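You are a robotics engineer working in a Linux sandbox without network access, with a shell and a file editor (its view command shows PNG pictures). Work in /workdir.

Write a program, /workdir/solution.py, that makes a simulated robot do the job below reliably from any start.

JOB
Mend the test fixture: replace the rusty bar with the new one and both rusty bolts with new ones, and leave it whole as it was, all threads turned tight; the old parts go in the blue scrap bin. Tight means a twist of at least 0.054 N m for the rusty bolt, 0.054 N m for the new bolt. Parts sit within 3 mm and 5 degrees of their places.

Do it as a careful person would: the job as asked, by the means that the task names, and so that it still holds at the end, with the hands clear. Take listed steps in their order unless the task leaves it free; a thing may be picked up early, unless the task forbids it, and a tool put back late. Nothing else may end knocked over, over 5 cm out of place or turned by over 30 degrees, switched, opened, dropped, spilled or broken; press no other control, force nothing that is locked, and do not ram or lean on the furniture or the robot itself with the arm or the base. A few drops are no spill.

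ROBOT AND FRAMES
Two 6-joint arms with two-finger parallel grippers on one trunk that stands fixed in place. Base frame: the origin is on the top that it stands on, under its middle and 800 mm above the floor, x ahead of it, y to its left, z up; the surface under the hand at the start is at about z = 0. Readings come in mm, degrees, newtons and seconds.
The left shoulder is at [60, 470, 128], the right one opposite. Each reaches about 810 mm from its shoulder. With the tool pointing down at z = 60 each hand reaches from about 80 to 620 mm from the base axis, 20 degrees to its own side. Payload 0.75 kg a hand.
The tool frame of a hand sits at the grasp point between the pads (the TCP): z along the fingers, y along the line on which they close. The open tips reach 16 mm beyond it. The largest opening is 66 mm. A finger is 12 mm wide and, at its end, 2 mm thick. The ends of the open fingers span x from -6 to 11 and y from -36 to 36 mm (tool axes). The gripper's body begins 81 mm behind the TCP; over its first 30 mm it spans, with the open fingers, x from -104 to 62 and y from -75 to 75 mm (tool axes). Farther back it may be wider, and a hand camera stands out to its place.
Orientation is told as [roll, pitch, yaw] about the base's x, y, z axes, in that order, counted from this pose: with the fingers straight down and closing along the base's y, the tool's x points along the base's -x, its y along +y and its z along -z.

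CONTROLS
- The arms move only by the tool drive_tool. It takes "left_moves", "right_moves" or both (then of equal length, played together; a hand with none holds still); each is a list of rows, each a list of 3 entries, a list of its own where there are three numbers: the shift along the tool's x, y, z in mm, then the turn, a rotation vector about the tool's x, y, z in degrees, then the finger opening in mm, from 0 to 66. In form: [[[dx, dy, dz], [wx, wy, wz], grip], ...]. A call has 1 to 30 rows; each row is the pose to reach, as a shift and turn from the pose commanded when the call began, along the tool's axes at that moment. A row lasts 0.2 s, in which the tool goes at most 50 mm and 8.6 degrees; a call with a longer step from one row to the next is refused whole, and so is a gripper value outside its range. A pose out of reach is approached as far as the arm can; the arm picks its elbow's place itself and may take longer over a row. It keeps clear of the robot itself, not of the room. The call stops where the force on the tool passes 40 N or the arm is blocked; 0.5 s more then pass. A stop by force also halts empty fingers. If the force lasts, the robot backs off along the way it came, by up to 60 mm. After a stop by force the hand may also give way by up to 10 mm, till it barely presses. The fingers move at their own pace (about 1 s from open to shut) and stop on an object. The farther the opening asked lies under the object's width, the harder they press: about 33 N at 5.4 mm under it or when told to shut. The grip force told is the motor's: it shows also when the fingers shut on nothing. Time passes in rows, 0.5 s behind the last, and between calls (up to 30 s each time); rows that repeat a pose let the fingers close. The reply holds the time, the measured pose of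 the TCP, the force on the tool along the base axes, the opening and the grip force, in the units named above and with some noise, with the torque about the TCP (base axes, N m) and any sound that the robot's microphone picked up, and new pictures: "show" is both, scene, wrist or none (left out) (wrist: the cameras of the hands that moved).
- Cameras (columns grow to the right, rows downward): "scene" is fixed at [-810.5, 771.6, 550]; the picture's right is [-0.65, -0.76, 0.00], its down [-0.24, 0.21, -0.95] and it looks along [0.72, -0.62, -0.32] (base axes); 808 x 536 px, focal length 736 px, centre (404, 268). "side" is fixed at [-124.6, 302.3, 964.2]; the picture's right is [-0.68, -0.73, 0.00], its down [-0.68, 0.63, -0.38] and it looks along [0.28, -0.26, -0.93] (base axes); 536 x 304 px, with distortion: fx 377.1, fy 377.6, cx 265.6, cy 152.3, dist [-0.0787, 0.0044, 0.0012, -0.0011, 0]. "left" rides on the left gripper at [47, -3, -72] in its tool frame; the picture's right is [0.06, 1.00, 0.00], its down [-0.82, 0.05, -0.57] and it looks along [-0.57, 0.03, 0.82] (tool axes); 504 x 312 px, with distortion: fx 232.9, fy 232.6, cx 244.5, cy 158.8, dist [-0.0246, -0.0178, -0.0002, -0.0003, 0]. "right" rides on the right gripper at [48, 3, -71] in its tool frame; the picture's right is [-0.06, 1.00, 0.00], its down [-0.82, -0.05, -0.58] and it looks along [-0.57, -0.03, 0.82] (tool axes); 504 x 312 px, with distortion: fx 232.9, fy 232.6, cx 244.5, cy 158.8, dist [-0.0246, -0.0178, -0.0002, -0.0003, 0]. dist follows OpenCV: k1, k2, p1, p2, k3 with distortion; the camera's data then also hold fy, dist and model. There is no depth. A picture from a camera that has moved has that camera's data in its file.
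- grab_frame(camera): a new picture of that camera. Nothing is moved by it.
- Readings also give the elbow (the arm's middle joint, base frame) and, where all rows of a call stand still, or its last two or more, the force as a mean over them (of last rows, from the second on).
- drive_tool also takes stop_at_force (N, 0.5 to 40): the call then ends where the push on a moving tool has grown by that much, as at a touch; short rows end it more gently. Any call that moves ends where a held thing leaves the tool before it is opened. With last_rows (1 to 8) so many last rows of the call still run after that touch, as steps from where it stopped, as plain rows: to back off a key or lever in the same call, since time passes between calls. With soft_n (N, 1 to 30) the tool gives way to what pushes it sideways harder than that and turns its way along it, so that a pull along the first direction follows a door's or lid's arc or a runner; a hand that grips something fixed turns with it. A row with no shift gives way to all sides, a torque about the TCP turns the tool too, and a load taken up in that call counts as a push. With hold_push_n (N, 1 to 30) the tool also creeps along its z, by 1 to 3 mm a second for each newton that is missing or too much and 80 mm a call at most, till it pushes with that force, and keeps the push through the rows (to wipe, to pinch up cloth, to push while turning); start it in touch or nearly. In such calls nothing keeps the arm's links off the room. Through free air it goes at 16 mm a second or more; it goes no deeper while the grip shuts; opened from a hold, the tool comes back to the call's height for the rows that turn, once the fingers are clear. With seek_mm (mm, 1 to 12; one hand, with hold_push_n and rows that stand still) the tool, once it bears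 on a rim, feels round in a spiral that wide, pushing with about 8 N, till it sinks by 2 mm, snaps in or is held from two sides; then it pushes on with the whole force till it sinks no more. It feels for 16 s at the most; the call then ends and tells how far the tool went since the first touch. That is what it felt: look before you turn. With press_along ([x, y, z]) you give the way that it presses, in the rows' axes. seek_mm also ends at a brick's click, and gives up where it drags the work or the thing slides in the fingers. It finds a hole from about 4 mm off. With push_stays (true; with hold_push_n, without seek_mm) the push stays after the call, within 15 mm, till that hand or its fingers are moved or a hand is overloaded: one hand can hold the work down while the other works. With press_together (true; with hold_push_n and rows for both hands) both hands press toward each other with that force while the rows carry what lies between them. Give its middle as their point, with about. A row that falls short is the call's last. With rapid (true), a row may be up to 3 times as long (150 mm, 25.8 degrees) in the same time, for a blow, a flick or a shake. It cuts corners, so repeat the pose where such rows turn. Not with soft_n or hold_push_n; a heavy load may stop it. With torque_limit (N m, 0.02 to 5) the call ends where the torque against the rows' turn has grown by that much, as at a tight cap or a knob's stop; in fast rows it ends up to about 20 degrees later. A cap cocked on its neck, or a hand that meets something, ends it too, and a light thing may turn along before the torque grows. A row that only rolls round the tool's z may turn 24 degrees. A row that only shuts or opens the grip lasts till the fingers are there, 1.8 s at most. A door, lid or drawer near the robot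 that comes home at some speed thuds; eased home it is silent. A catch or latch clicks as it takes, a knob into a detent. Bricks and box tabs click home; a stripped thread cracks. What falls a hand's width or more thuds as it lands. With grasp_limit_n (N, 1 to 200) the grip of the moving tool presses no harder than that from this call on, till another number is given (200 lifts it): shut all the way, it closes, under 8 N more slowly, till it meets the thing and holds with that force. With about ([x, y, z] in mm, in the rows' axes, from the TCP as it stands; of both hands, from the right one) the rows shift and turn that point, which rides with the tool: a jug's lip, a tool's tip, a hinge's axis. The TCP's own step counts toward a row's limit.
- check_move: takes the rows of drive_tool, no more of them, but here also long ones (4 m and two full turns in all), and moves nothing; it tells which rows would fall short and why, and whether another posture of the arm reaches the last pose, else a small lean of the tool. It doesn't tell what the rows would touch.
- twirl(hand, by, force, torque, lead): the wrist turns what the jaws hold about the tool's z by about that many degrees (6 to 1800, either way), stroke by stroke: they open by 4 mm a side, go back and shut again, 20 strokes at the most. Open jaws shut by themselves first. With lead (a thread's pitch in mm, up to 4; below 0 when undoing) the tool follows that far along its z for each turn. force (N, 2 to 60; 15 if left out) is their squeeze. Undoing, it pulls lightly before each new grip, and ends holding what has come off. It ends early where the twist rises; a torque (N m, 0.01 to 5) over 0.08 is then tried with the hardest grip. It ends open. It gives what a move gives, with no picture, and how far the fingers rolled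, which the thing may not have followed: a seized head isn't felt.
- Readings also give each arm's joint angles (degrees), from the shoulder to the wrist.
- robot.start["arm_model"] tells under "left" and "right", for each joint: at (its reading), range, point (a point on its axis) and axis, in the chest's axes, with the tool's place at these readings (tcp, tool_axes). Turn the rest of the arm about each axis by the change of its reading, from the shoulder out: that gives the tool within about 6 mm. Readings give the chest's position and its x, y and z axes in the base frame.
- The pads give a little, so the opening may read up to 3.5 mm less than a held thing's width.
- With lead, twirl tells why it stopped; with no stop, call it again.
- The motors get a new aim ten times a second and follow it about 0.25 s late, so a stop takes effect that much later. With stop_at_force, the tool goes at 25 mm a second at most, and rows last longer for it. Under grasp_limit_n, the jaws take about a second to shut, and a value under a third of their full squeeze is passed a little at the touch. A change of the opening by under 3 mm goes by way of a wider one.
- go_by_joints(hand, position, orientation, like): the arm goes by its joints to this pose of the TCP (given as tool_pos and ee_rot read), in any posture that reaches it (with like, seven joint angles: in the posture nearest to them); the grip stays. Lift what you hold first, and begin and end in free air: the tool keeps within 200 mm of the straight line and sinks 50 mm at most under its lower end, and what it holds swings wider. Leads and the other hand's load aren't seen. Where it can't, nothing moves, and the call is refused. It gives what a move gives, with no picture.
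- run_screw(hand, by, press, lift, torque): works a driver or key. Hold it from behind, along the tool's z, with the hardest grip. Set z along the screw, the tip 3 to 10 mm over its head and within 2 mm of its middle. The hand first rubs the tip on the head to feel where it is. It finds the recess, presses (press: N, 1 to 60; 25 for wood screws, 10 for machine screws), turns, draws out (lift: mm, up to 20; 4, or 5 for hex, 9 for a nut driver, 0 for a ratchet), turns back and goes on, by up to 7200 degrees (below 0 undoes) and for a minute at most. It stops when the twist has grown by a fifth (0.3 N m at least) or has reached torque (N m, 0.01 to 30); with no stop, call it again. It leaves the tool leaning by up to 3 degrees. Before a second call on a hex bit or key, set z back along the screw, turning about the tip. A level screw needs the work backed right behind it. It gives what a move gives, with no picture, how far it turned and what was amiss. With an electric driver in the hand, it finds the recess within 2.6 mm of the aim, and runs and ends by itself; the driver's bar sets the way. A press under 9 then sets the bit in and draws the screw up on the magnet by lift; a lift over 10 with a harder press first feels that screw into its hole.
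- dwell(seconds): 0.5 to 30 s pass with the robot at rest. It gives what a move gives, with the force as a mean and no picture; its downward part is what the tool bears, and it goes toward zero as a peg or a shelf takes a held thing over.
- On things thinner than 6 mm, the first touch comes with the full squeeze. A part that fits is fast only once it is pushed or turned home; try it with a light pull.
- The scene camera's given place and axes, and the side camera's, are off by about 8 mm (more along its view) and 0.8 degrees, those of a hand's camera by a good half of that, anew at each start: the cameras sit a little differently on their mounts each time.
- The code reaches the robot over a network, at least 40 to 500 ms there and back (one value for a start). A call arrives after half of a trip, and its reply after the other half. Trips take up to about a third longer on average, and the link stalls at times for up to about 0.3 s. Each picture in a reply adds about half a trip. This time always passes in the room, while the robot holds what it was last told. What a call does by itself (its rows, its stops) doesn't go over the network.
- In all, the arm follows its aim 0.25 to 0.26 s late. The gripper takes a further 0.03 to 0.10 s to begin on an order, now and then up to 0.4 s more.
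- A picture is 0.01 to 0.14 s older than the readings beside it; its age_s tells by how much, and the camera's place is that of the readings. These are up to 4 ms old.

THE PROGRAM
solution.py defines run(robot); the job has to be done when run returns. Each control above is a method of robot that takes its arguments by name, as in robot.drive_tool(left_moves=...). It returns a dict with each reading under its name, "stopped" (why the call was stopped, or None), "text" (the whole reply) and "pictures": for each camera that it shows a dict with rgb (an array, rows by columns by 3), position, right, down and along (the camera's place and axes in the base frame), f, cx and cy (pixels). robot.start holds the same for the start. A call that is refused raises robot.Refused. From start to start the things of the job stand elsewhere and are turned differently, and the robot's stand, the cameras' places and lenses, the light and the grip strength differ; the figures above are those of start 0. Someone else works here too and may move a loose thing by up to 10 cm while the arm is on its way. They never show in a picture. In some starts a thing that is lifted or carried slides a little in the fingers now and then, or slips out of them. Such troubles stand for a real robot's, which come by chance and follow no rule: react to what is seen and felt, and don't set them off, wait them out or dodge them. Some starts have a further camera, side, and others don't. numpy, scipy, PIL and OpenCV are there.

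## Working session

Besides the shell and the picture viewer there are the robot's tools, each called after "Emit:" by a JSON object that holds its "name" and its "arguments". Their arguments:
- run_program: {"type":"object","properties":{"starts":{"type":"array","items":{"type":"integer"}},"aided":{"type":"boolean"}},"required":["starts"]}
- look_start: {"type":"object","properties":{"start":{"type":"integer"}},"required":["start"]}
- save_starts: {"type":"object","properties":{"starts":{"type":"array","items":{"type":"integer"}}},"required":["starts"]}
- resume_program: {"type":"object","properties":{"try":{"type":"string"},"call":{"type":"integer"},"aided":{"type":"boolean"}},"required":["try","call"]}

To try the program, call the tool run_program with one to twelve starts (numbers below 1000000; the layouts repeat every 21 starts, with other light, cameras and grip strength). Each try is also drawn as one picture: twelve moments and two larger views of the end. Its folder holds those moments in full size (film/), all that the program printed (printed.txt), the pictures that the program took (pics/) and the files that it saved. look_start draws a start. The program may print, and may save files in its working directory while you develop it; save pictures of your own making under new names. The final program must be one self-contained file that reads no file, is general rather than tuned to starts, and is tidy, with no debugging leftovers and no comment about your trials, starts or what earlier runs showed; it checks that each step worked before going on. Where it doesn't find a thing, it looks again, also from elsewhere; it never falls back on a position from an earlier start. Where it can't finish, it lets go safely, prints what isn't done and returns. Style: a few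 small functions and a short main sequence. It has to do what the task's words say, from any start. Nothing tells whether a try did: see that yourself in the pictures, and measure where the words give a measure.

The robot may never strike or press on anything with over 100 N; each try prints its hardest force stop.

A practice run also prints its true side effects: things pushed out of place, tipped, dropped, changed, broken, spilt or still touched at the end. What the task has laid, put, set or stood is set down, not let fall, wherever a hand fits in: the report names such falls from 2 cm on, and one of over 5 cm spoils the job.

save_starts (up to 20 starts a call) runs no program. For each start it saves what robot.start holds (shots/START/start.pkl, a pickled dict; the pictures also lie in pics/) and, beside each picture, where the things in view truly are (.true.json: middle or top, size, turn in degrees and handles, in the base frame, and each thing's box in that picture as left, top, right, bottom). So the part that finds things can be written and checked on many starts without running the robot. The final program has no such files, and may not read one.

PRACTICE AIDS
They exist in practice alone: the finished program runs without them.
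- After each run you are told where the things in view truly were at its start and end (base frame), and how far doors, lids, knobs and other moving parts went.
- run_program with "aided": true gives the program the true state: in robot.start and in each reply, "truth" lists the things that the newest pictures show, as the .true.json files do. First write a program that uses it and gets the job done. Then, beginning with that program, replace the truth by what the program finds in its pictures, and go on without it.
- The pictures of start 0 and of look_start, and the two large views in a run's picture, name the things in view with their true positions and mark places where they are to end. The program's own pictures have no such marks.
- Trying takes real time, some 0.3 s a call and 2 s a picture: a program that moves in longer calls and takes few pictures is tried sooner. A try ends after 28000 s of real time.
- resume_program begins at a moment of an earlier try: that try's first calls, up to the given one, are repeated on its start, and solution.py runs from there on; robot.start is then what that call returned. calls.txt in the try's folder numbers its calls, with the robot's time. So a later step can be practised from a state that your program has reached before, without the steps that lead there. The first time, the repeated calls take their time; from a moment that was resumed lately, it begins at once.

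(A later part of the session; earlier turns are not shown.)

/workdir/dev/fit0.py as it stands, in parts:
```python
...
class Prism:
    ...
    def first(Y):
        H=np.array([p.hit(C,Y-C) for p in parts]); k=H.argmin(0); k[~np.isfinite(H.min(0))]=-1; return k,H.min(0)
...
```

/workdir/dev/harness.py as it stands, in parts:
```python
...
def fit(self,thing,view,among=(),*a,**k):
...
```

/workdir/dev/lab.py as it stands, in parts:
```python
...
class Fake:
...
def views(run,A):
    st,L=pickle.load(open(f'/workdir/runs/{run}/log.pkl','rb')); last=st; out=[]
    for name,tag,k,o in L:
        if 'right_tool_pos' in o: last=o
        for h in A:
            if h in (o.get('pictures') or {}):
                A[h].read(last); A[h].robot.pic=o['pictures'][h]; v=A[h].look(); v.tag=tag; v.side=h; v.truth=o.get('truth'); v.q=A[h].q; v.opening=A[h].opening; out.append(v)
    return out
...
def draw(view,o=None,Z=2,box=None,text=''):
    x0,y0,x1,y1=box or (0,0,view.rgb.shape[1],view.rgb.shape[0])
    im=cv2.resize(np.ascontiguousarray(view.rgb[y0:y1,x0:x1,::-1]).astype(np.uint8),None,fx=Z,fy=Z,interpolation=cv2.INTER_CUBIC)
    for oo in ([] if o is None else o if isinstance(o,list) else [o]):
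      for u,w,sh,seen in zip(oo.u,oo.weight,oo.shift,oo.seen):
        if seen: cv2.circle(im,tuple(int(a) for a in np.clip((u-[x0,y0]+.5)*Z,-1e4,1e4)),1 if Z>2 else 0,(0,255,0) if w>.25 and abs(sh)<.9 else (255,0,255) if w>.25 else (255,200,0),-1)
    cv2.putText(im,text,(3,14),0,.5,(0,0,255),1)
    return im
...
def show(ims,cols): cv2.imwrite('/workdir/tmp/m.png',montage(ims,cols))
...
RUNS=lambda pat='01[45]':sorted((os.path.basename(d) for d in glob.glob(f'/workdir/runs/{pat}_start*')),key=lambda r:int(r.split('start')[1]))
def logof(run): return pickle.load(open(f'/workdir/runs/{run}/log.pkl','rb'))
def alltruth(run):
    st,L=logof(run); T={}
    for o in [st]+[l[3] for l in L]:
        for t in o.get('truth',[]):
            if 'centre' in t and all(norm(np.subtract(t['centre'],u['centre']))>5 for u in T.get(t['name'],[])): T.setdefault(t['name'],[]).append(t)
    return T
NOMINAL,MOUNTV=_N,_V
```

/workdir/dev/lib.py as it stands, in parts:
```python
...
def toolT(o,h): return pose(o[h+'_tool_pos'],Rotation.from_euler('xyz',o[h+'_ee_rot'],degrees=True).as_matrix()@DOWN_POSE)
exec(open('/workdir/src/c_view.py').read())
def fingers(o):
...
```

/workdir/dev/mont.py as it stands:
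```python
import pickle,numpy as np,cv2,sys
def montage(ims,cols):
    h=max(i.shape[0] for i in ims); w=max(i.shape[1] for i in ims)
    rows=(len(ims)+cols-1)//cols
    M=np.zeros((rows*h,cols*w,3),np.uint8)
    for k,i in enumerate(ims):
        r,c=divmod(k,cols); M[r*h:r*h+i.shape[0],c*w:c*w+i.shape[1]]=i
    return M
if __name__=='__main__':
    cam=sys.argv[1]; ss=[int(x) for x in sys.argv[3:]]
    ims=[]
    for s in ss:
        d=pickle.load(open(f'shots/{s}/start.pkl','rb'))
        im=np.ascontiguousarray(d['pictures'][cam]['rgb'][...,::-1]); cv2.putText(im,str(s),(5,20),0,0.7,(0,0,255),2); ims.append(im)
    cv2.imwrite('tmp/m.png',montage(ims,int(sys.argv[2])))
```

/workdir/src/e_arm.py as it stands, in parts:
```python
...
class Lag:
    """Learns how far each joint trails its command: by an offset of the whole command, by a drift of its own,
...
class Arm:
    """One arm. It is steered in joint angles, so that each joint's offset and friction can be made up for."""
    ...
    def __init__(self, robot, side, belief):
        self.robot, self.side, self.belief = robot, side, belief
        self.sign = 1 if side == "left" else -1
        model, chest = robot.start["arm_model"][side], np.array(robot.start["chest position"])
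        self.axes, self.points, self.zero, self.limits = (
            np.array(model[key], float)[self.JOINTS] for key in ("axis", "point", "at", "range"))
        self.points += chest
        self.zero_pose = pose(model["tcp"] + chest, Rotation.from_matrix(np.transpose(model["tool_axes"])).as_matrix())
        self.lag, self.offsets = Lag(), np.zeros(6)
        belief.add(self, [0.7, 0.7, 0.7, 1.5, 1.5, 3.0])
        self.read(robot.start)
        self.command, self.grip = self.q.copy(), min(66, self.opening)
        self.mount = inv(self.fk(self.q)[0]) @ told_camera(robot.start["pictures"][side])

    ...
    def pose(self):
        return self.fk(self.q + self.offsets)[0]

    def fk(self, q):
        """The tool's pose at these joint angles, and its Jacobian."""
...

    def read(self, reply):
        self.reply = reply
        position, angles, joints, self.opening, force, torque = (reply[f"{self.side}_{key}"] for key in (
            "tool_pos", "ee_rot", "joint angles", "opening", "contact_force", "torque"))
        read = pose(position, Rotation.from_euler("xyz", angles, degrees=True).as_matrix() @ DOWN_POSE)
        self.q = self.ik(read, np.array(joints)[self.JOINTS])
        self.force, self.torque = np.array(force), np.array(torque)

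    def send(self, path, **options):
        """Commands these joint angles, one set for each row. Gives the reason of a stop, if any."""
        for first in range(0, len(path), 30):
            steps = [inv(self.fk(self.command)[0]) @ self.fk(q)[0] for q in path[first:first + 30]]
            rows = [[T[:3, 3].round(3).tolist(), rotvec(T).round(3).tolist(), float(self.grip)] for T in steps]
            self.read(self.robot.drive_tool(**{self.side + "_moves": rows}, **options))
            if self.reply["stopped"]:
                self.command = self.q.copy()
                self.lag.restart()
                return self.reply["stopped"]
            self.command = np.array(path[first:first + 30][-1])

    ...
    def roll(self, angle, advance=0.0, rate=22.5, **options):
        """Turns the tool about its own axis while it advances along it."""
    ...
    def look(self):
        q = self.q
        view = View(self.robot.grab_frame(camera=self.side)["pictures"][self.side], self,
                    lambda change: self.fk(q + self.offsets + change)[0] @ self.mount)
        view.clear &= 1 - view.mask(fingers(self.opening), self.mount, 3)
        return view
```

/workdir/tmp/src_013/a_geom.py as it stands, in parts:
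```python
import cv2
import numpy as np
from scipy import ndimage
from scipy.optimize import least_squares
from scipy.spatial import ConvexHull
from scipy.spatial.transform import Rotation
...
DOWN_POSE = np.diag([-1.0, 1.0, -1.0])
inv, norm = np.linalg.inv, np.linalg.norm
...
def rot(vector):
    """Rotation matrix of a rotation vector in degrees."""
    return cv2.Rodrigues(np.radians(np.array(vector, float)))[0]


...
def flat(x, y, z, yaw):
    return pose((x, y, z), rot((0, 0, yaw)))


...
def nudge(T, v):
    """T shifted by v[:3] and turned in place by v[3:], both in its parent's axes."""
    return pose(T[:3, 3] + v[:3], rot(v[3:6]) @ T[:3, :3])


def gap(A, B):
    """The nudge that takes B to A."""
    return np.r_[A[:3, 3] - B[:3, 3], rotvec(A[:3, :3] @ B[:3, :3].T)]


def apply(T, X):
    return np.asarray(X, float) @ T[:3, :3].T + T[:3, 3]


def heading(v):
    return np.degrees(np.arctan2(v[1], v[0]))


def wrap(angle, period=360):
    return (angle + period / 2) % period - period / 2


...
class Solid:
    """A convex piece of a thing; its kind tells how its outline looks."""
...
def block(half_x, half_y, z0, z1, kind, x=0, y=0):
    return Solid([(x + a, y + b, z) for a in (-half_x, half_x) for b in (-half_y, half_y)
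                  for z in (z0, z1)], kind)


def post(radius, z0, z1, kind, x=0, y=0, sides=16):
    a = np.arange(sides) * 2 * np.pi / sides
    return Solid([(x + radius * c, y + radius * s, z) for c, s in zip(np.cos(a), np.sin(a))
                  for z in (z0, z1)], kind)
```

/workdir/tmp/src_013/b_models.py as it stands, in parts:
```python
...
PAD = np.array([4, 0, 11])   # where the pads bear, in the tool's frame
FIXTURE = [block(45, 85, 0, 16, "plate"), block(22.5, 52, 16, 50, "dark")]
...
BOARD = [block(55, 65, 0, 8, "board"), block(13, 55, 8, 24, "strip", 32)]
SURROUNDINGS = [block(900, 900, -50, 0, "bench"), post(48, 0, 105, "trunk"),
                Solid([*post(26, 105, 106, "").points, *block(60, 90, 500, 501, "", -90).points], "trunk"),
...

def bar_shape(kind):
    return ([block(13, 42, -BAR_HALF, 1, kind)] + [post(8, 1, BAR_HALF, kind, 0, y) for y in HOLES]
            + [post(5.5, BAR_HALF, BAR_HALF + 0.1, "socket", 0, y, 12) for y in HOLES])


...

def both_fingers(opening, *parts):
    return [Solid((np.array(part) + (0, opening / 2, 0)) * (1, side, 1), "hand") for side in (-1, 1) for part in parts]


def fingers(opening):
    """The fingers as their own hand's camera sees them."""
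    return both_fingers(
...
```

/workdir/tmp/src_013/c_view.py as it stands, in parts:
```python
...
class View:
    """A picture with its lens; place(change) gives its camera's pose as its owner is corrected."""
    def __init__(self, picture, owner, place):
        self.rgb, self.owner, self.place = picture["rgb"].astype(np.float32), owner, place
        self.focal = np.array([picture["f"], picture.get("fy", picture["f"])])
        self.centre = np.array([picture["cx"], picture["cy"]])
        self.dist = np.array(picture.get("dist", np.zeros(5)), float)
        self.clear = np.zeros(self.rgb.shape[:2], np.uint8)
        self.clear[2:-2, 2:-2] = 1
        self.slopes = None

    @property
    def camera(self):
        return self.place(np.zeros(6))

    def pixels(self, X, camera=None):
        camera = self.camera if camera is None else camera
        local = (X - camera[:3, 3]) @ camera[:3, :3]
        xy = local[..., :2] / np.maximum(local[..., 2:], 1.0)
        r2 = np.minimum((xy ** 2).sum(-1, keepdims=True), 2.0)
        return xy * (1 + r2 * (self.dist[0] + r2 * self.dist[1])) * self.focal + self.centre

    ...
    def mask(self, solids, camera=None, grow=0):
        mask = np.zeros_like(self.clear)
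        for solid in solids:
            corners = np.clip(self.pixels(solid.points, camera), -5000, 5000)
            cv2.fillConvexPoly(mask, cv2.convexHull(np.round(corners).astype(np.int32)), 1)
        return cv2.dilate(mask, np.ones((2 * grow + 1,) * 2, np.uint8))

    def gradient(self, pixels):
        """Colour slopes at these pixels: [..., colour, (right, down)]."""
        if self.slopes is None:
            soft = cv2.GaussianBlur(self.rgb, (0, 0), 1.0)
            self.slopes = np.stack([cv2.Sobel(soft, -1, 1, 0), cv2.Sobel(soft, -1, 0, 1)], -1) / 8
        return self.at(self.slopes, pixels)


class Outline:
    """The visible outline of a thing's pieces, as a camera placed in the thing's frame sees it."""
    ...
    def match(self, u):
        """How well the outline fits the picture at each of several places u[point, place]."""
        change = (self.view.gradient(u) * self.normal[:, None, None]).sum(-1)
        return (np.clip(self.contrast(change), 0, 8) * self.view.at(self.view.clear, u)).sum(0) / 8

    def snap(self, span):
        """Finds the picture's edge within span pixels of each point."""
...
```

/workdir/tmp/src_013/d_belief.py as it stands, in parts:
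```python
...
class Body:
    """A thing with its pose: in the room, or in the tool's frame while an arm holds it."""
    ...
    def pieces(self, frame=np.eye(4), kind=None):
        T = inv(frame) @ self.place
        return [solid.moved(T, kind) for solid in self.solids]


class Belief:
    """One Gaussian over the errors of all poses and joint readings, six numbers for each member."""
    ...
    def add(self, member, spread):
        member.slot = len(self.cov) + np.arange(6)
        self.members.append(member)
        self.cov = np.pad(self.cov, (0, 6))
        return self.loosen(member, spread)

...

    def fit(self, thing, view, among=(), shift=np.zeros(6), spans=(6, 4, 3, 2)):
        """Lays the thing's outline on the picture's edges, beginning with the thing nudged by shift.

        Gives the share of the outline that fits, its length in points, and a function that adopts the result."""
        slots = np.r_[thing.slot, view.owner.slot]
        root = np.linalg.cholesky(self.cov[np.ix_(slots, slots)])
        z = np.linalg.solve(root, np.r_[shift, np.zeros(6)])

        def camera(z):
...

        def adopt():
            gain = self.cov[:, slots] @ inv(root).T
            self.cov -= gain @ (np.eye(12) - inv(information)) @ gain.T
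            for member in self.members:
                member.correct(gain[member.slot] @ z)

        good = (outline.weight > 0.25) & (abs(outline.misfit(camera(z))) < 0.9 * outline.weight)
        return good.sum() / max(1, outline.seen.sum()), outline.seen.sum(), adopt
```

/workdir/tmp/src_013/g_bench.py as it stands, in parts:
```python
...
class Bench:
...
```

```bash
cd /workdir && python - <<'E'
s=open('src/e_arm.py').read()
a=s.index('    def read(self'); b=s.index('    def send(self')
s=s[:a]+'''    def read(self, reply):
        """Takes in a reply's readings; the joint angles are made to agree with the tool's pose, which is read finer."""
        self.reply = reply
        position, angles, joints, self.opening, force, torque = (reply[f"{self.side}_{key}"] for key in (
            "tool_pos", "ee_rot", "joint angles", "opening", "contact_force", "torque"))
        read = pose(position, Rotation.from_euler("xyz", angles, degrees=True).as_matrix() @ DOWN_POSE)
        q = np.array(joints)[self.JOINTS]
        T, J = self.fk(q)
        weighted = J.T * np.repeat([0.06, 0.25], 3)
        self.q = q + np.linalg.solve(weighted @ J + np.eye(6), weighted @ gap(read, T))
        self.force, self.torque = np.array(force), np.array(torque)

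'''+s[b:]
open('src/e_arm.py','w').write(s)
E
cd dev && cat > t24.py <<'E'
from lab import *
E=[];ims=[]
for run in RUNS():
    st,L=logof(run); n=int(run.split('start')[1])
    for h in('left','right'):
        P=[o['pictures'][h] for _,t,k,o in L if t=='survey' and h in (o.get('pictures') or {})]
        B=Belief(); A=Arm(Fake(st),h,B); t0=time.time()
        v=View({**P[0],'rgb':np.minimum(np.max([p['rgb'] for p in P],0),110)},A,None)
        F=B.add(Body('fingers',[Solid(s.points,'dark' if i%2==0 else 'dark') for i,s in enumerate(fingers(66))],np.eye(4)),[4,4,4,.5,.5,.5]); F.holder=A
        sol=F.solids; F.solids=sol[0::2]; among=sol[1::2]
        o=Outline(F.solids,v,A.mount,1,among=among)
        xs=[np.r_[a,b,c,0,0,0] for a in np.arange(-12,12.1,1) for b in np.arange(-12,12.1,1) for c in(-8,-4,0,4,8)]
        x=xs[o.match(np.stack([v.pixels(o.X,inv(nudge(F.pose,x))@A.mount) for x in xs],1)).argmax()]
        share,nn,ad=B.fit(F,v,among,x,(5,3,2,2)); ad(); M=inv(F.pose)@A.mount; ref=nudge(NOMINAL[h],MOUNTV[n,h])
        e=gap(M@inv(ref),np.eye(4)); e[:3]=apply(M@inv(ref),PAD)-PAD; E.append(e); print(run,h,f'{share:.2f} {nn}',gap(F.pose,np.eye(4)).round(1),e.round(1),f'{time.time()-t0:.1f}')
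        if len(ims)<4: ims.append(draw(v,Outline(F.solids,v,M,1,among=among).snap(2),3,(120,80,380,312)))
print(np.mean(E,0),np.std(E,0)); show(ims,2)
E
python t24.py
```

```text
014_start1 left 0.98 62 [-4.1 -2.6 -4.   0.2 -0.3  0.8] [-0.  -0.1  1.5 -0.   0.3 -0.1] 0.4
014_start1 right 1.00 61 [-2.4 -4.   1.8  0.1 -0.3  0.1] [-0.1 -0.1  1.5 -0.  -0.  -0.1] 0.4
014_start2 left 0.94 62 [-3.   3.5 -1.4 -0.1 -0.1  0.3] [0.  0.  1.4 0.1 0.2 0.1] 0.3
014_start2 right 0.98 62 [ 3.7  0.7 -6.3 -0.3 -0.5 -0.3] [0.1 0.1 1.2 0.3 0.2 0.2] 0.4
014_start3 left 0.95 62 [ 1.4 -3.4 -5.3  0.5 -0.3  0.5] [-0.1 -0.   1.4 -0.1  0.1 -0.1] 0.4
014_start3 right 0.95 62 [ 4.1  3.5 -0.5 -0.6 -0.   0.2] [0.1 0.1 1.4 0.4 0.2 0.2] 0.3
014_start4 left 0.98 61 [-0.6 -1.  -0.9  0.8  0.   0.9] [ 0.  -0.1  1.5 -0.1  0.3 -0.1] 0.3
014_start4 right 0.98 61 [ 1.4  1.2  1.4 -0.3  0.1 -0. ] [-0.1  0.   1.8  0.2  0.1  0.1] 0.3
015_start5 left 0.95 65 [-1.3  0.3 -8.8  0.6 -0.3  0. ] [ 0.1 -0.1  0.9 -0.3  0.2 -0.3] 0.3
015_start5 right 1.00 64 [-6.5 -1.  -1.8 -0.2  0.1 -0.4] [ 0.2  0.   1.1 -0.   0.5 -0. ] 0.3
015_start6 left 1.00 60 [ 2.   3.1 -1.3  0.1 -0.5  0.2] [ 0.1  0.   1.  -0.1  0.2 -0. ] 0.3
015_start6 right 0.97 61 [-6.1  6.2  4.1 -0.4 -0.1 -0.4] [0.  0.1 1.5 0.  0.1 0. ] 0.3
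015_start7 left 0.98 62 [ 3.8 -3.9 -7.7  0.6 -0.   0.5] [ 0.1 -0.1  1.1 -0.4  0.2 -0.3] 0.3
015_start7 right 0.97 63 [ 2.4 -5.  -6.7 -0.5 -0.1 -0.2] [-0.1 -0.1  1.7  0.2  0.2  0.1] 0.3
015_start8 left 0.98 62 [-2.2 -2.3  3.3  0.2 -0.4  0.3] [ 0.1  0.   1.5 -0.1  0.4 -0. ] 0.3
015_start8 right 1.00 62 [-5.7 -2.2  1.3 -0.2 -0.1 -0.5] [-0.1 -0.   1.4  0.1  0.4  0. ] 0.3
015_start9 left 1.00 62 [-1.  -2.5 -1.   0.3 -0.5  0.2] [ 0.9 -2.1  4.6 -2.  -0.2 -4.8] 0.3
015_start9 right 0.94 62 [-4.3  4.6  3.2 -0.8 -0.2 -0.5] [ 0.1  0.1  1.3  0.2 -0.   0.1] 0.3
015_start10 left 0.97 62 [ 7.8 -5.1 -6.4  0.1 -0.4 -0.3] [-0.  -0.   1.1 -0.1  0.1 -0. ] 0.2
015_start10 right 0.98 62 [ 0.1  1.6  0.9  0.1 -0.3 -0.3] [-0.   0.1  1.4  0.3  0.1  0.2] 0.3
015_start11 left 0.95 62 [ 0.5 -0.  -5.2  0.2 -0.   0.1] [-0.1  0.1  1.8 -0.   0.3  0.1] 0.3
015_start11 right 0.97 61 [-1.1 -3.6 -1.4 -0.3 -0.4  0.2] [-0.1 -0.1  1.4  0.1  0.2  0.1] 0.3
015_start12 left 0.98 63 [-1.6  2.5 -5.3  0.3 -0.5  0.7] [ 0.2 -0.   0.9 -0.2  0.6 -0.1] 0.3
015_start12 right 0.97 62 [ 4.7 -3.5 -7.9 -0.   0.2  0. ] [ 0.  -0.   0.8  0.1  0.1  0. ] 0.3
015_start13 left 1.00 62 [-0.2 -2.4 -0.9  0.5  0.1  0.3] [-0.  -0.   1.5 -0.   0.3 -0.1] 0.3
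015_start13 right 0.98 60 [ 3.9  0.   0.6 -0.   0.1 -0.3] [0.2 0.  1.3 0.2 0.4 0.1] 0.3
[ 0.06 -0.08  1.46 -0.05  0.21 -0.18] [0.21 0.4  0.68 0.44 0.16 0.92]
```

```bash
cd /workdir/dev && sed -i "s/np.minimum(np.max(\[p\['rgb'\] for p in P\],0),110)/np.max([p['rgb'] for p in P],0)/" t24.py && python t24.py | grep -E 'start(2|3|4|6|13|5|12) |^\['
```

```text
014_start2 left 1.00 62 [-3.2  3.6 -0.   0.1 -0.1  0.4] [ 0.3 -0.   0.1 -0.   0.2 -0. ] 0.3
014_start2 right 1.00 62 [ 3.6  0.7 -5.2 -0.  -0.4 -0.2] [0.2 0.  0.1 0.  0.2 0. ] 0.3
014_start3 left 0.98 62 [ 1.3 -3.4 -4.4  0.6 -0.4  0.5] [ 0.1 -0.   0.5 -0.1  0.1 -0.1] 0.3
014_start3 right 1.00 62 [ 4.1  3.6  0.8 -0.3  0.1  0.4] [0.2 0.  0.1 0.1 0.1 0. ] 0.3
014_start4 left 1.00 61 [-0.7 -1.   0.3  0.7  0.2  0.8] [ 0.2 -0.   0.3  0.   0.1  0. ] 0.4
014_start4 right 0.98 61 [ 1.2  1.2  2.7 -0.3  0.1 -0. ] [0.  0.  0.5 0.2 0.2 0.1] 0.5
015_start5 left 0.98 65 [-1.4  0.2 -7.7  0.3 -0.1 -0.2] [ 0.3 -0.  -0.1 -0.   0.1 -0. ] 0.5
015_start5 right 1.00 64 [-6.8 -1.  -0.3 -0.1  0.3 -0.4] [ 0.5  0.  -0.3 -0.1  0.3 -0.1] 0.3
015_start6 left 1.00 60 [ 1.9  3.2 -0.4  0.2 -0.3  0.3] [ 0.2 -0.1  0.1 -0.1  0.  -0.1] 0.3
015_start6 right 1.00 61 [-6.3  6.2  5.3 -0.4 -0.  -0.4] [0.2 0.  0.3 0.  0.1 0. ] 0.3
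015_start12 left 0.97 63 [-1.7  2.4 -4.7  0.2 -0.3  0.6] [ 0.3  0.   0.3 -0.1  0.4 -0.1] 0.3
015_start12 right 1.00 62 [ 4.6 -3.5 -7.2  0.   0.1 -0. ] [0.1 0.  0.1 0.1 0.2 0. ] 0.3
015_start13 left 1.00 62 [-0.3 -2.5  0.2  0.3  0.2  0.1] [ 0.1 -0.   0.5  0.1  0.1  0.1] 0.3
015_start13 right 1.00 60 [ 3.7  0.1  2.1  0.2  0.3 -0.2] [ 0.3  0.  -0.2 -0.   0.1  0. ] 0.3
[ 0.2  -0.08  0.33 -0.08  0.14 -0.2 ] [0.2  0.4  0.69 0.4  0.1  0.92]
```

View /workdir/tmp/m.png

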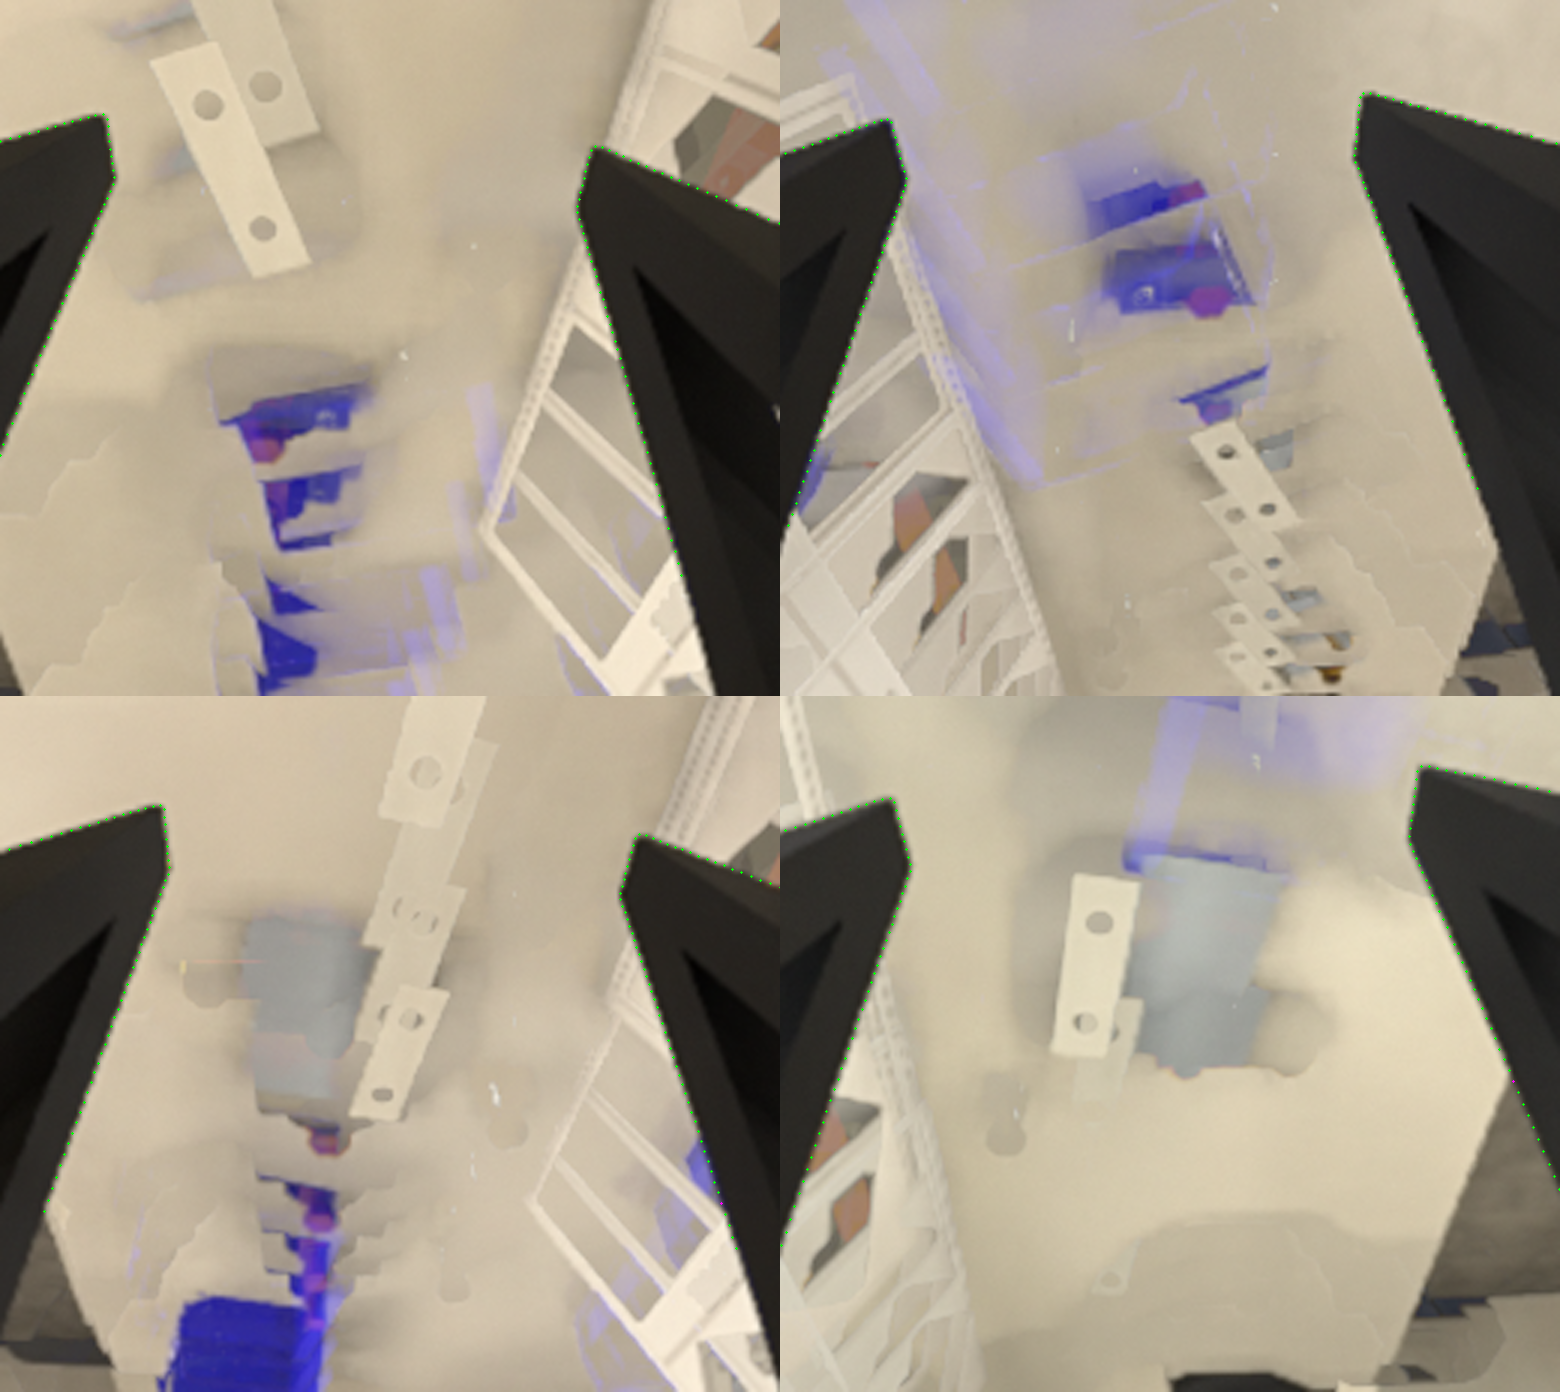

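```bash
cd /workdir && python - <<'E'
s=open('src/b_models.py').read()
s=s.replace('''def both_fingers(opening, *parts):
    return [Solid((np.array(part) + (0, opening / 2, 0)) * (1, side, 1), "hand") for side in (-1, 1) for part in parts]


def fingers(opening):
    """The fingers as their own hand's camera sees them."""''','''def both_fingers(opening, *parts):
    return [Solid((np.array(part) + (0, opening / 2, 0)) * (1, side, 1), "dark") for part in parts for side in (-1, 1)]


def fingers(opening):
    """The fingers as their own hand's camera sees them: the two ends, then the two roots."""''')
open('src/b_models.py','w').write(s)
s=open('src/e_arm.py').read()
s+='''
    def calibrate(self, views):
        """Finds where the camera truly sits on the hand, from the open fingers' outline in these pictures."""
        view, parts, belief = copy.copy(views[0]), fingers(66), Belief()
        view.rgb, view.clear = np.max([view.rgb for view in views], 0), np.ones_like(view.clear)
        view.owner = belief.add(Body("no arm", [], np.eye(4)), np.zeros(6))
        ends = belief.add(Body("fingers", parts[:2], np.eye(4)), [4, 4, 4, 0.5, 0.5, 0.5])
        ends.holder = self
        shift = best_shift(ends, view, parts[2:], grid(np.arange(-13, 14), np.arange(-13, 14), np.arange(-8, 9, 4)))
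        belief.fit(ends, view, parts[2:], shift).adopt()
        self.mount = inv(ends.pose) @ self.mount
        for view in views:
            view.hide(fingers(66), self.mount)
'''
open('src/e_arm.py','w').write(s)
E
cd dev && cat > t25.py <<'E'
from lab import *
ims=[]
for run,h,i in [('015_start6','left',1),('014_start3','left',3),('015_start11','left',3),('015_start8','right',3)]:
    st,L=logof(run); P=[o['pictures'][h] for _,t,k,o in L if t=='survey' and h in (o.get('pictures') or {})]
    allp=np.concatenate([p['rgb'][:100,130:370].reshape(-1,3) for p in P]); white=np.median(allp,0)
    c=np.log((cv2.GaussianBlur(P[i]['rgb'].astype(np.float32),(0,0),.8)+8)/(white+8)); print(white)
    g=lambda a,s:cv2.applyColorMap(np.clip(128+a*128/s,0,255).astype(np.uint8),cv2.COLORMAP_JET)[:,90:410]
    ims+=[np.ascontiguousarray(P[i]['rgb'][...,::-1])[:,90:410],g(c[...,0]-c[...,1],.6),g(c[...,1]-c[...,2],1),g(c[...,2]-c[...,0],.3),g(c.mean(-1),.6)]
show(ims,5)
E
python t25.py
```

```text
[143. 139. 124.]
[160. 148. 131.]
[187. 172. 150.]
[159. 151. 149.]
```

View /workdir/tmp/m.png

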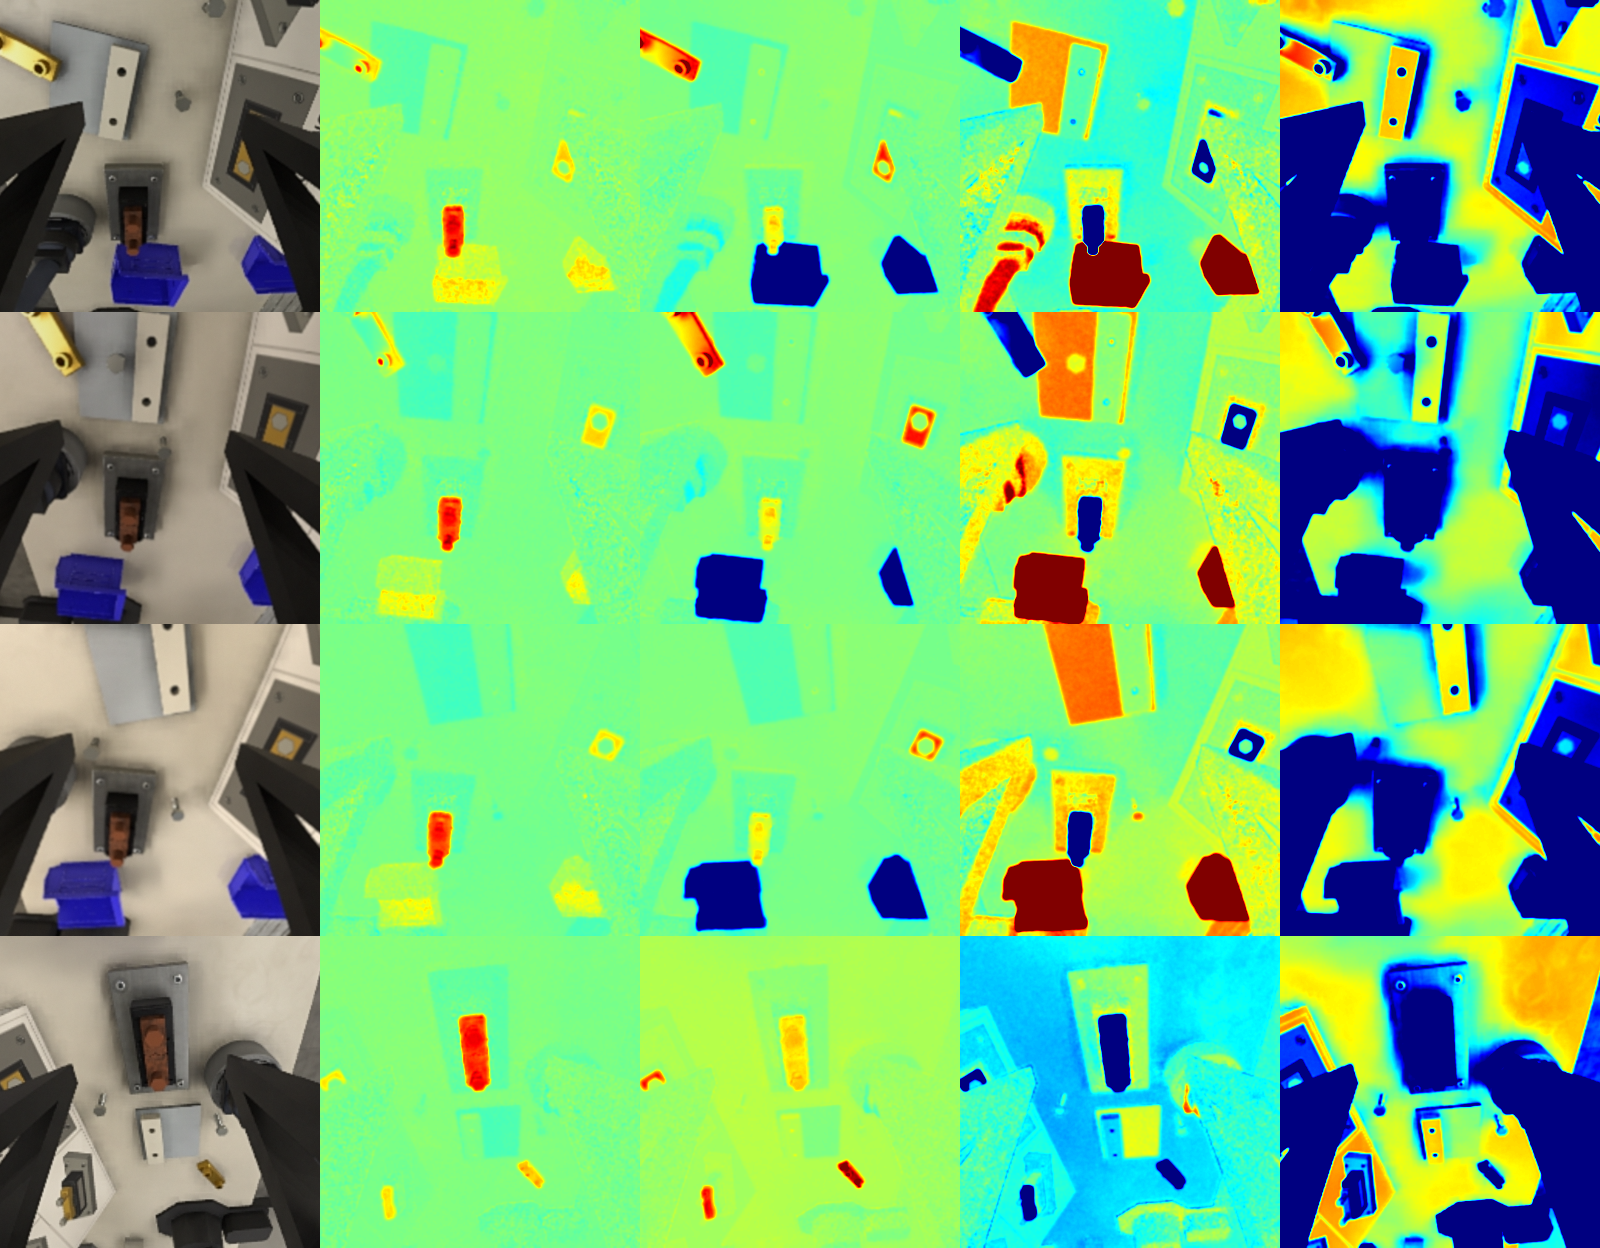

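```bash
cd /workdir && python - <<'E'
s=open('src/a_geom.py').read()
s=s.replace('''import cv2
import numpy as np
''','''import copy
import itertools
from types import SimpleNamespace

import cv2
import numpy as np
''').replace('from scipy.optimize import least_squares\n','')
s=s.replace('''def gap(A, B):''','''def grid(xs, ys, zs=(0,), yaws=(0,)):
    """Nudges by all these shifts and turns."""
    return np.array([(x, y, z, 0, 0, yaw) for x, y, z, yaw in itertools.product(xs, ys, zs, yaws)], float)


def gap(A, B):''')
s=s.replace('''def wrap(angle''','''def ramp(x, low, high):
    return np.clip((x - low) / (high - low), 0, 1)


def wrap(angle''')
open('src/a_geom.py','w').write(s)

s=open('src/c_view.py').read()
s=s.replace('''        self.clear = np.zeros(self.rgb.shape[:2], np.uint8)
        self.clear[2:-2, 2:-2] = 1
        self.slopes = None
''','''        self.slopes = self.tints = None
        self.hide([])
''')
s=s.replace('''    def gradient(self''','''    def hide(self, solids, camera=None):
        """Marks all of the picture as clear but its border and these pieces."""
        self.clear = np.pad(np.ones(np.subtract(self.rgb.shape[:2], 4), np.uint8), 2)
        self.clear &= 1 - self.mask(solids, camera, 3)

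    def tint(self, kind):
        """How well each pixel has the colour of a kind of piece, from 0 to 1."""
        if self.tints is None:
            r, g, b = np.log((cv2.GaussianBlur(self.rgb, (0, 0), 0.7) + 8) / (self.owner.white + 8)).transpose(2, 0, 1)
            red, yellow, light = r - g, g - b, (r + g + b) / 3
            rust = ramp(red, 0.18, 0.36) * ramp(red - 0.6 * yellow, 0, 0.15)
            brass = ramp(yellow, 0.15, 0.4) * ramp(red - 0.6 * yellow, 0.1, -0.05)
            blue = ramp(-yellow, 0.3, 0.6)
            self.tints = {"rust": rust, "brass": brass, "blue": blue,
                          "board": ramp(b - r, 0.06, 0.14) * ramp(light, -0.55, -0.35) * (1 - blue),
                          "dark": np.maximum.reduce([ramp(light, -0.9, -1.3) * (1 - blue), rust, brass]),
                          "plate": np.maximum(ramp(light, -0.25, -0.55) * (1 - blue), brass)}
        return self.tints[kind]

    def gradient(self''')
open('src/c_view.py','w').write(s)

s=open('src/d_belief.py').read()
s=s.replace("spans=(6, 4, 3, 2)","spans=(5, 3, 2, 2)")
s=s.replace('''        return good.sum() / max(1, outline.seen.sum()), outline.seen.sum(), adopt''','''        return SimpleNamespace(share=good.sum() / max(1, outline.seen.sum()), length=outline.seen.sum(), adopt=adopt,
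                               pose=nudge(thing.pose, root[:6] @ z), surprise=norm(z))


def best_shift(thing, view, among, shifts):
    """The one of these nudges of a thing that lays its outline best on the picture's edges."""
    seen_from = thing.holder.mount if thing.holder else view.camera
    outline = Outline(thing.solids, view, inv(thing.pose) @ seen_from, among=among)
    places = np.stack([view.pixels(outline.X, inv(nudge(thing.pose, shift)) @ seen_from) for shift in shifts], 1)
    return shifts[(outline.match(places) * (1 - 0.004 * norm(shifts[:, :3], axis=1))).argmax()]''')
open('src/d_belief.py','w').write(s)
s=open('src/e_arm.py').read()
s=s.replace("        view.clear &= 1 - view.mask(fingers(self.opening), self.mount, 3)\n","        view.hide(fingers(self.opening), self.mount)\n")
s=s.replace('''        for view in views:
            view.hide(fingers(66), self.mount)
''','''        for view in views:
            view.hide(fingers(66), self.mount)
        colours = np.concatenate([view.rgb[view.mask([WORK_AREA]) & view.clear > 0] for view in views])
        colours = colours[colours[:, 0] > 0.8 * colours[:, 2]]
        self.white = np.median(colours[colours[:, 1] > np.percentile(colours[:, 1], 35)], 0)
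''').replace('''"""Finds where the camera truly sits on the hand, from the open fingers' outline in these pictures."""''','''"""Finds where the camera truly sits on the hand, by the open fingers, and how it shows the bench's colour."""''')
s=s.replace("self.lag, self.offsets = Lag(), np.zeros(6)","self.lag, self.offsets, self.white = Lag(), np.zeros(6), None")
open('src/e_arm.py','w').write(s)
s=open('src/b_models.py').read()
s=s.replace("SURROUNDINGS =","WORK_AREA = block(100, 350, -1, 0, \"bench\", 120)\nSURROUNDINGS =")
open('src/b_models.py','w').write(s)
E
cat > src/f_plan.py <<'E'
# ---------------------------------------------------------------- the bench as seen from above

CELL = 1.5
CELLS = np.stack(np.meshgrid(np.arange(-130, 330, CELL), np.arange(-460, 440, CELL)), -1)


def from_above(views, z, evidence, hidden=()):
    """Joins what the pictures tell about each cell at height z; the nearer pictures count more.

    evidence(view, lay) gives that for one picture, where lay(image) lays an image of it out on the cells."""
    X, total, weights = np.dstack([CELLS, np.full(CELLS.shape[:2], z)]), 0, 0.03
    for view in views:
        pixels = view.pixels(X).astype(np.float32)

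        def lay(image):
            return cv2.remap(np.float32(image), pixels, None, cv2.INTER_LINEAR)

        weight = lay(view.clear > view.mask([*TRUNK, *hidden], grow=3)) * (300 / norm(X - view.camera[:3, 3], axis=-1)) ** 5
        total, weights = total + weight * evidence(view, lay), weights + weight
    return np.float32(total / weights)


def stencil(solids, yaw, size=121):
    """The cells that these pieces cover when turned by yaw."""
    covered = np.zeros((size, size), np.uint8)
    for solid in solids:
        corners = (solid.points @ rot((0, 0, yaw)).T)[:, :2] / CELL + size // 2
        cv2.fillConvexPoly(covered, cv2.convexHull(np.round(corners).astype(np.int32)), 1)
    return covered


def peaks(scores, yaws, z, count, apart=20):
    """The best places in a stack of score maps, one map for each yaw: (score, pose), best first."""
    best, found = np.max(scores, 0), []
    for _ in range(count):
        cell = np.unravel_index(best.argmax(), best.shape)
        found.append((best[cell], flat(*CELLS[cell], z, yaws[np.argmax([score[cell] for score in scores])])))
        best[norm(CELLS - CELLS[cell], axis=-1) < apart] = -1
    return found


def by_colour(views, layers, yaws, z=0, count=1, hidden=()):
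    """Places where a thing's colours are seen. Each layer: a kind, its height, its pieces, and pieces on top of them."""
    scores = np.zeros((len(yaws), *CELLS.shape[:2]), np.float32)
    for kind, height, solids, on_top in layers:
        plan = from_above(views, height, lambda view, lay: 2 * lay(view.tint(kind)) - 1, hidden)
        for score, yaw in zip(scores, yaws):
            whole = stencil(solids, yaw)
            inside, around = whole - stencil(on_top, yaw), cv2.dilate(whole, np.ones((13, 13))) - whole
            score += cv2.filter2D(plan, -1, inside / inside.sum() - around / around.sum()) / (2 * len(layers))
    return peaks(scores, yaws, z, count, 40)


def oriented_edges(view, lay):
    """How strong an edge runs through each cell, for twelve ways across it."""
    r, g, b = np.log(lay(view.rgb) + 12).transpose(2, 0, 1)
    image = cv2.GaussianBlur(np.dstack([g, 2.5 * (b - r)]), (0, 0), 0.8)
    dx, dy = cv2.Sobel(image, -1, 1, 0), cv2.Sobel(image, -1, 0, 1)
    strength = np.array([abs(dx * np.cos(a) + dy * np.sin(a)).max(-1) for a in np.radians(np.arange(0, 180, 15, dtype=np.float32))])
    return np.clip((strength - np.roll(strength, 6, 0) * 1.5) / (strength + 0.15), -0.3, 1)


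def by_edges(edges, solids, yaws, z, count):
    """Places where the outline of these pieces, seen from above, is met by edges all round."""
    scores = []
    for yaw in yaws:
        covered = cv2.GaussianBlur(np.float32(stencil(solids, yaw, 61)), (0, 0), 1.2)
        dx, dy = cv2.Sobel(covered, -1, 1, 0), cv2.Sobel(covered, -1, 0, 1)
        rim, way = np.hypot(dx, dy) * (abs(covered - 0.5) < 0.3), np.round(np.degrees(np.arctan2(dy, dx)) / 15) % 12
        scores.append(sum(cv2.filter2D(edges[k], -1, rim * (way == k)) for k in range(12)) / rim.sum())
    return peaks(scores, yaws, z, count, 12)
E
python - <<'E'
s=open('/workdir/src/b_models.py').read()
a=s.index('SURROUNDINGS =');b=s.index('def bar_shape')
s=s[:a]+'''TRUNK = [post(48, 0, 105, "trunk"), Solid([*post(26, 105, 106, "").points, *block(60, 90, 500, 501, "", -90).points], "trunk")]
SURROUNDINGS = TRUNK + [block(900, 900, -50, 0, "bench"),
                        Solid([(x, y, z) for y in (-130, 500) for x, z in ((245, 0), (410, 265), (450, 0))], "far side")]


'''+s[b:]
open('/workdir/src/b_models.py','w').write(s)
E
cd dev && cat >> lab.py <<'E'
def load_views(run,B=None,tags=None):
    """bench-less replay: calibrated arms and all views of a run"""
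    st,L=logof(run); st={**st,'pictures':st.get('pictures')}; b=Bench(Fake(st)); V=[]; last=st; prev={}
    for i,(name,tag,k,o) in enumerate(L):
        if 'right_tool_pos' in o: last=o
        for A in(b.left,b.right):
            if A.side in (o.get('pictures') or {}):
                A.read(last); A.robot.pic=o['pictures'][A.side]; v=A.look(); v.tag=tag; v.q=A.q; v.opening=A.opening; v.index=i; v.truth=o.get('truth'); V.append(v)
    for A in(b.left,b.right):
        A.calibrate([v for v in V if v.owner is A and v.tag.split('/')[-1]=='survey'][:5])
    for v in V: v.hide(fingers(v.opening),v.owner.mount)
    return b,V
E
cat > t26.py <<'E'
from lab import *
for run in RUNS()[:4]:
    t0=time.time(); b,V=load_views(run); T=alltruth(run); print(run,T['test fixture'][0]['centre'],b.left.white,b.right.white,round(time.time()-t0,1))
    for v in V[:10]:
        t0=time.time(); (s,P),=by_colour([v],[('dark',50,FIXTURE[1:2],[]),('plate',16,FIXTURE[:1],[])],np.arange(-90,90,6)); print('  ',v.owner.side,f'{s:.2f}',P[:2,3],round(heading(P[:3,0])),round(time.time()-t0,1))
E
python t26.py
```

```text
014_start1 [120.0, 30.0, 27.0] [184. 170. 145.] [176. 166. 147.] 0.5
   left 0.46 [96.5 47. ] 0 0.7
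   left 0.47 [98. 44.] 0 0.6
   left 0.54 [101.   39.5] 0 0.7
   left 0.50 [104.  35.] -6 0.7
   left 0.62 [108.5  23. ] -6 0.6
   right 0.42 [107.   -2.5] 0 0.6
   right 0.48 [108.5   6.5] 6 0.6
   right 0.51 [111.5  12.5] 6 0.7
   right 0.53 [114.5  20. ] 6 0.6
   right 0.59 [116.   45.5] 6 0.7
014_start2 [120.0, -70.0, 27.0] [191. 177. 155.] [180. 172. 152.] 0.5
   left 0.45 [119.  -11.5] 0 0.6
   left 0.45 [119. -22.] 0 0.6
   left 0.49 [119.  -29.5] 0 0.7
   left 0.62 [120.5 -40. ] 0 0.7
   left 0.56 [120.5 -49. ] 0 0.6
   right 0.56 [ 140. -112.] -6 0.7
   right 0.57 [ 137.  -101.5] -6 0.8
   right 0.57 [135.5 -82. ] 0 0.8
   right 0.64 [134.  -80.5] -6 0.9
   right 0.51 [129.5 -76. ] -6 0.7
014_start3 [120.0, -70.0, 27.0] [163. 151. 133.] [172. 161. 143.] 0.6
   left 0.45 [110.  -23.5] 0 0.8
   left 0.46 [294.5 261.5] -18 0.7
   left 0.44 [114.5 -40. ] -6 0.7
   left 0.52 [116.  -50.5] -6 0.7
   left 0.55 [119. -58.] -6 0.7
   right 0.55 [ 146. -112.] -6 0.8
   right 0.56 [143.  -83.5] 0 0.7
   right 0.57 [141.5 -79. ] 0 0.7
   right 0.64 [140. -76.] -6 0.7
   right 0.50 [137.  -68.5] -6 0.7
014_start4 [120.0, -70.0, 27.0] [187. 175. 156.] [178. 177. 167.] 0.6
   left 0.34 [134. 230.] 60 0.7
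   left 0.42 [114.5 -28. ] 0 1.1
   left 0.52 [116.  -38.5] 0 0.7
   left 0.50 [119. -46.] -6 0.7
   left 0.52 [122. -55.] -6 0.7
   right 0.54 [ 138.5 -125.5] 0 0.7
   right 0.58 [ 140.  -104.5] 0 0.7
   right 0.57 [141.5 -91. ] 6 0.8
   right 0.61 [141.5 -85. ] 6 0.7
   right 0.46 [144.5 -77.5] -6 0.7
```

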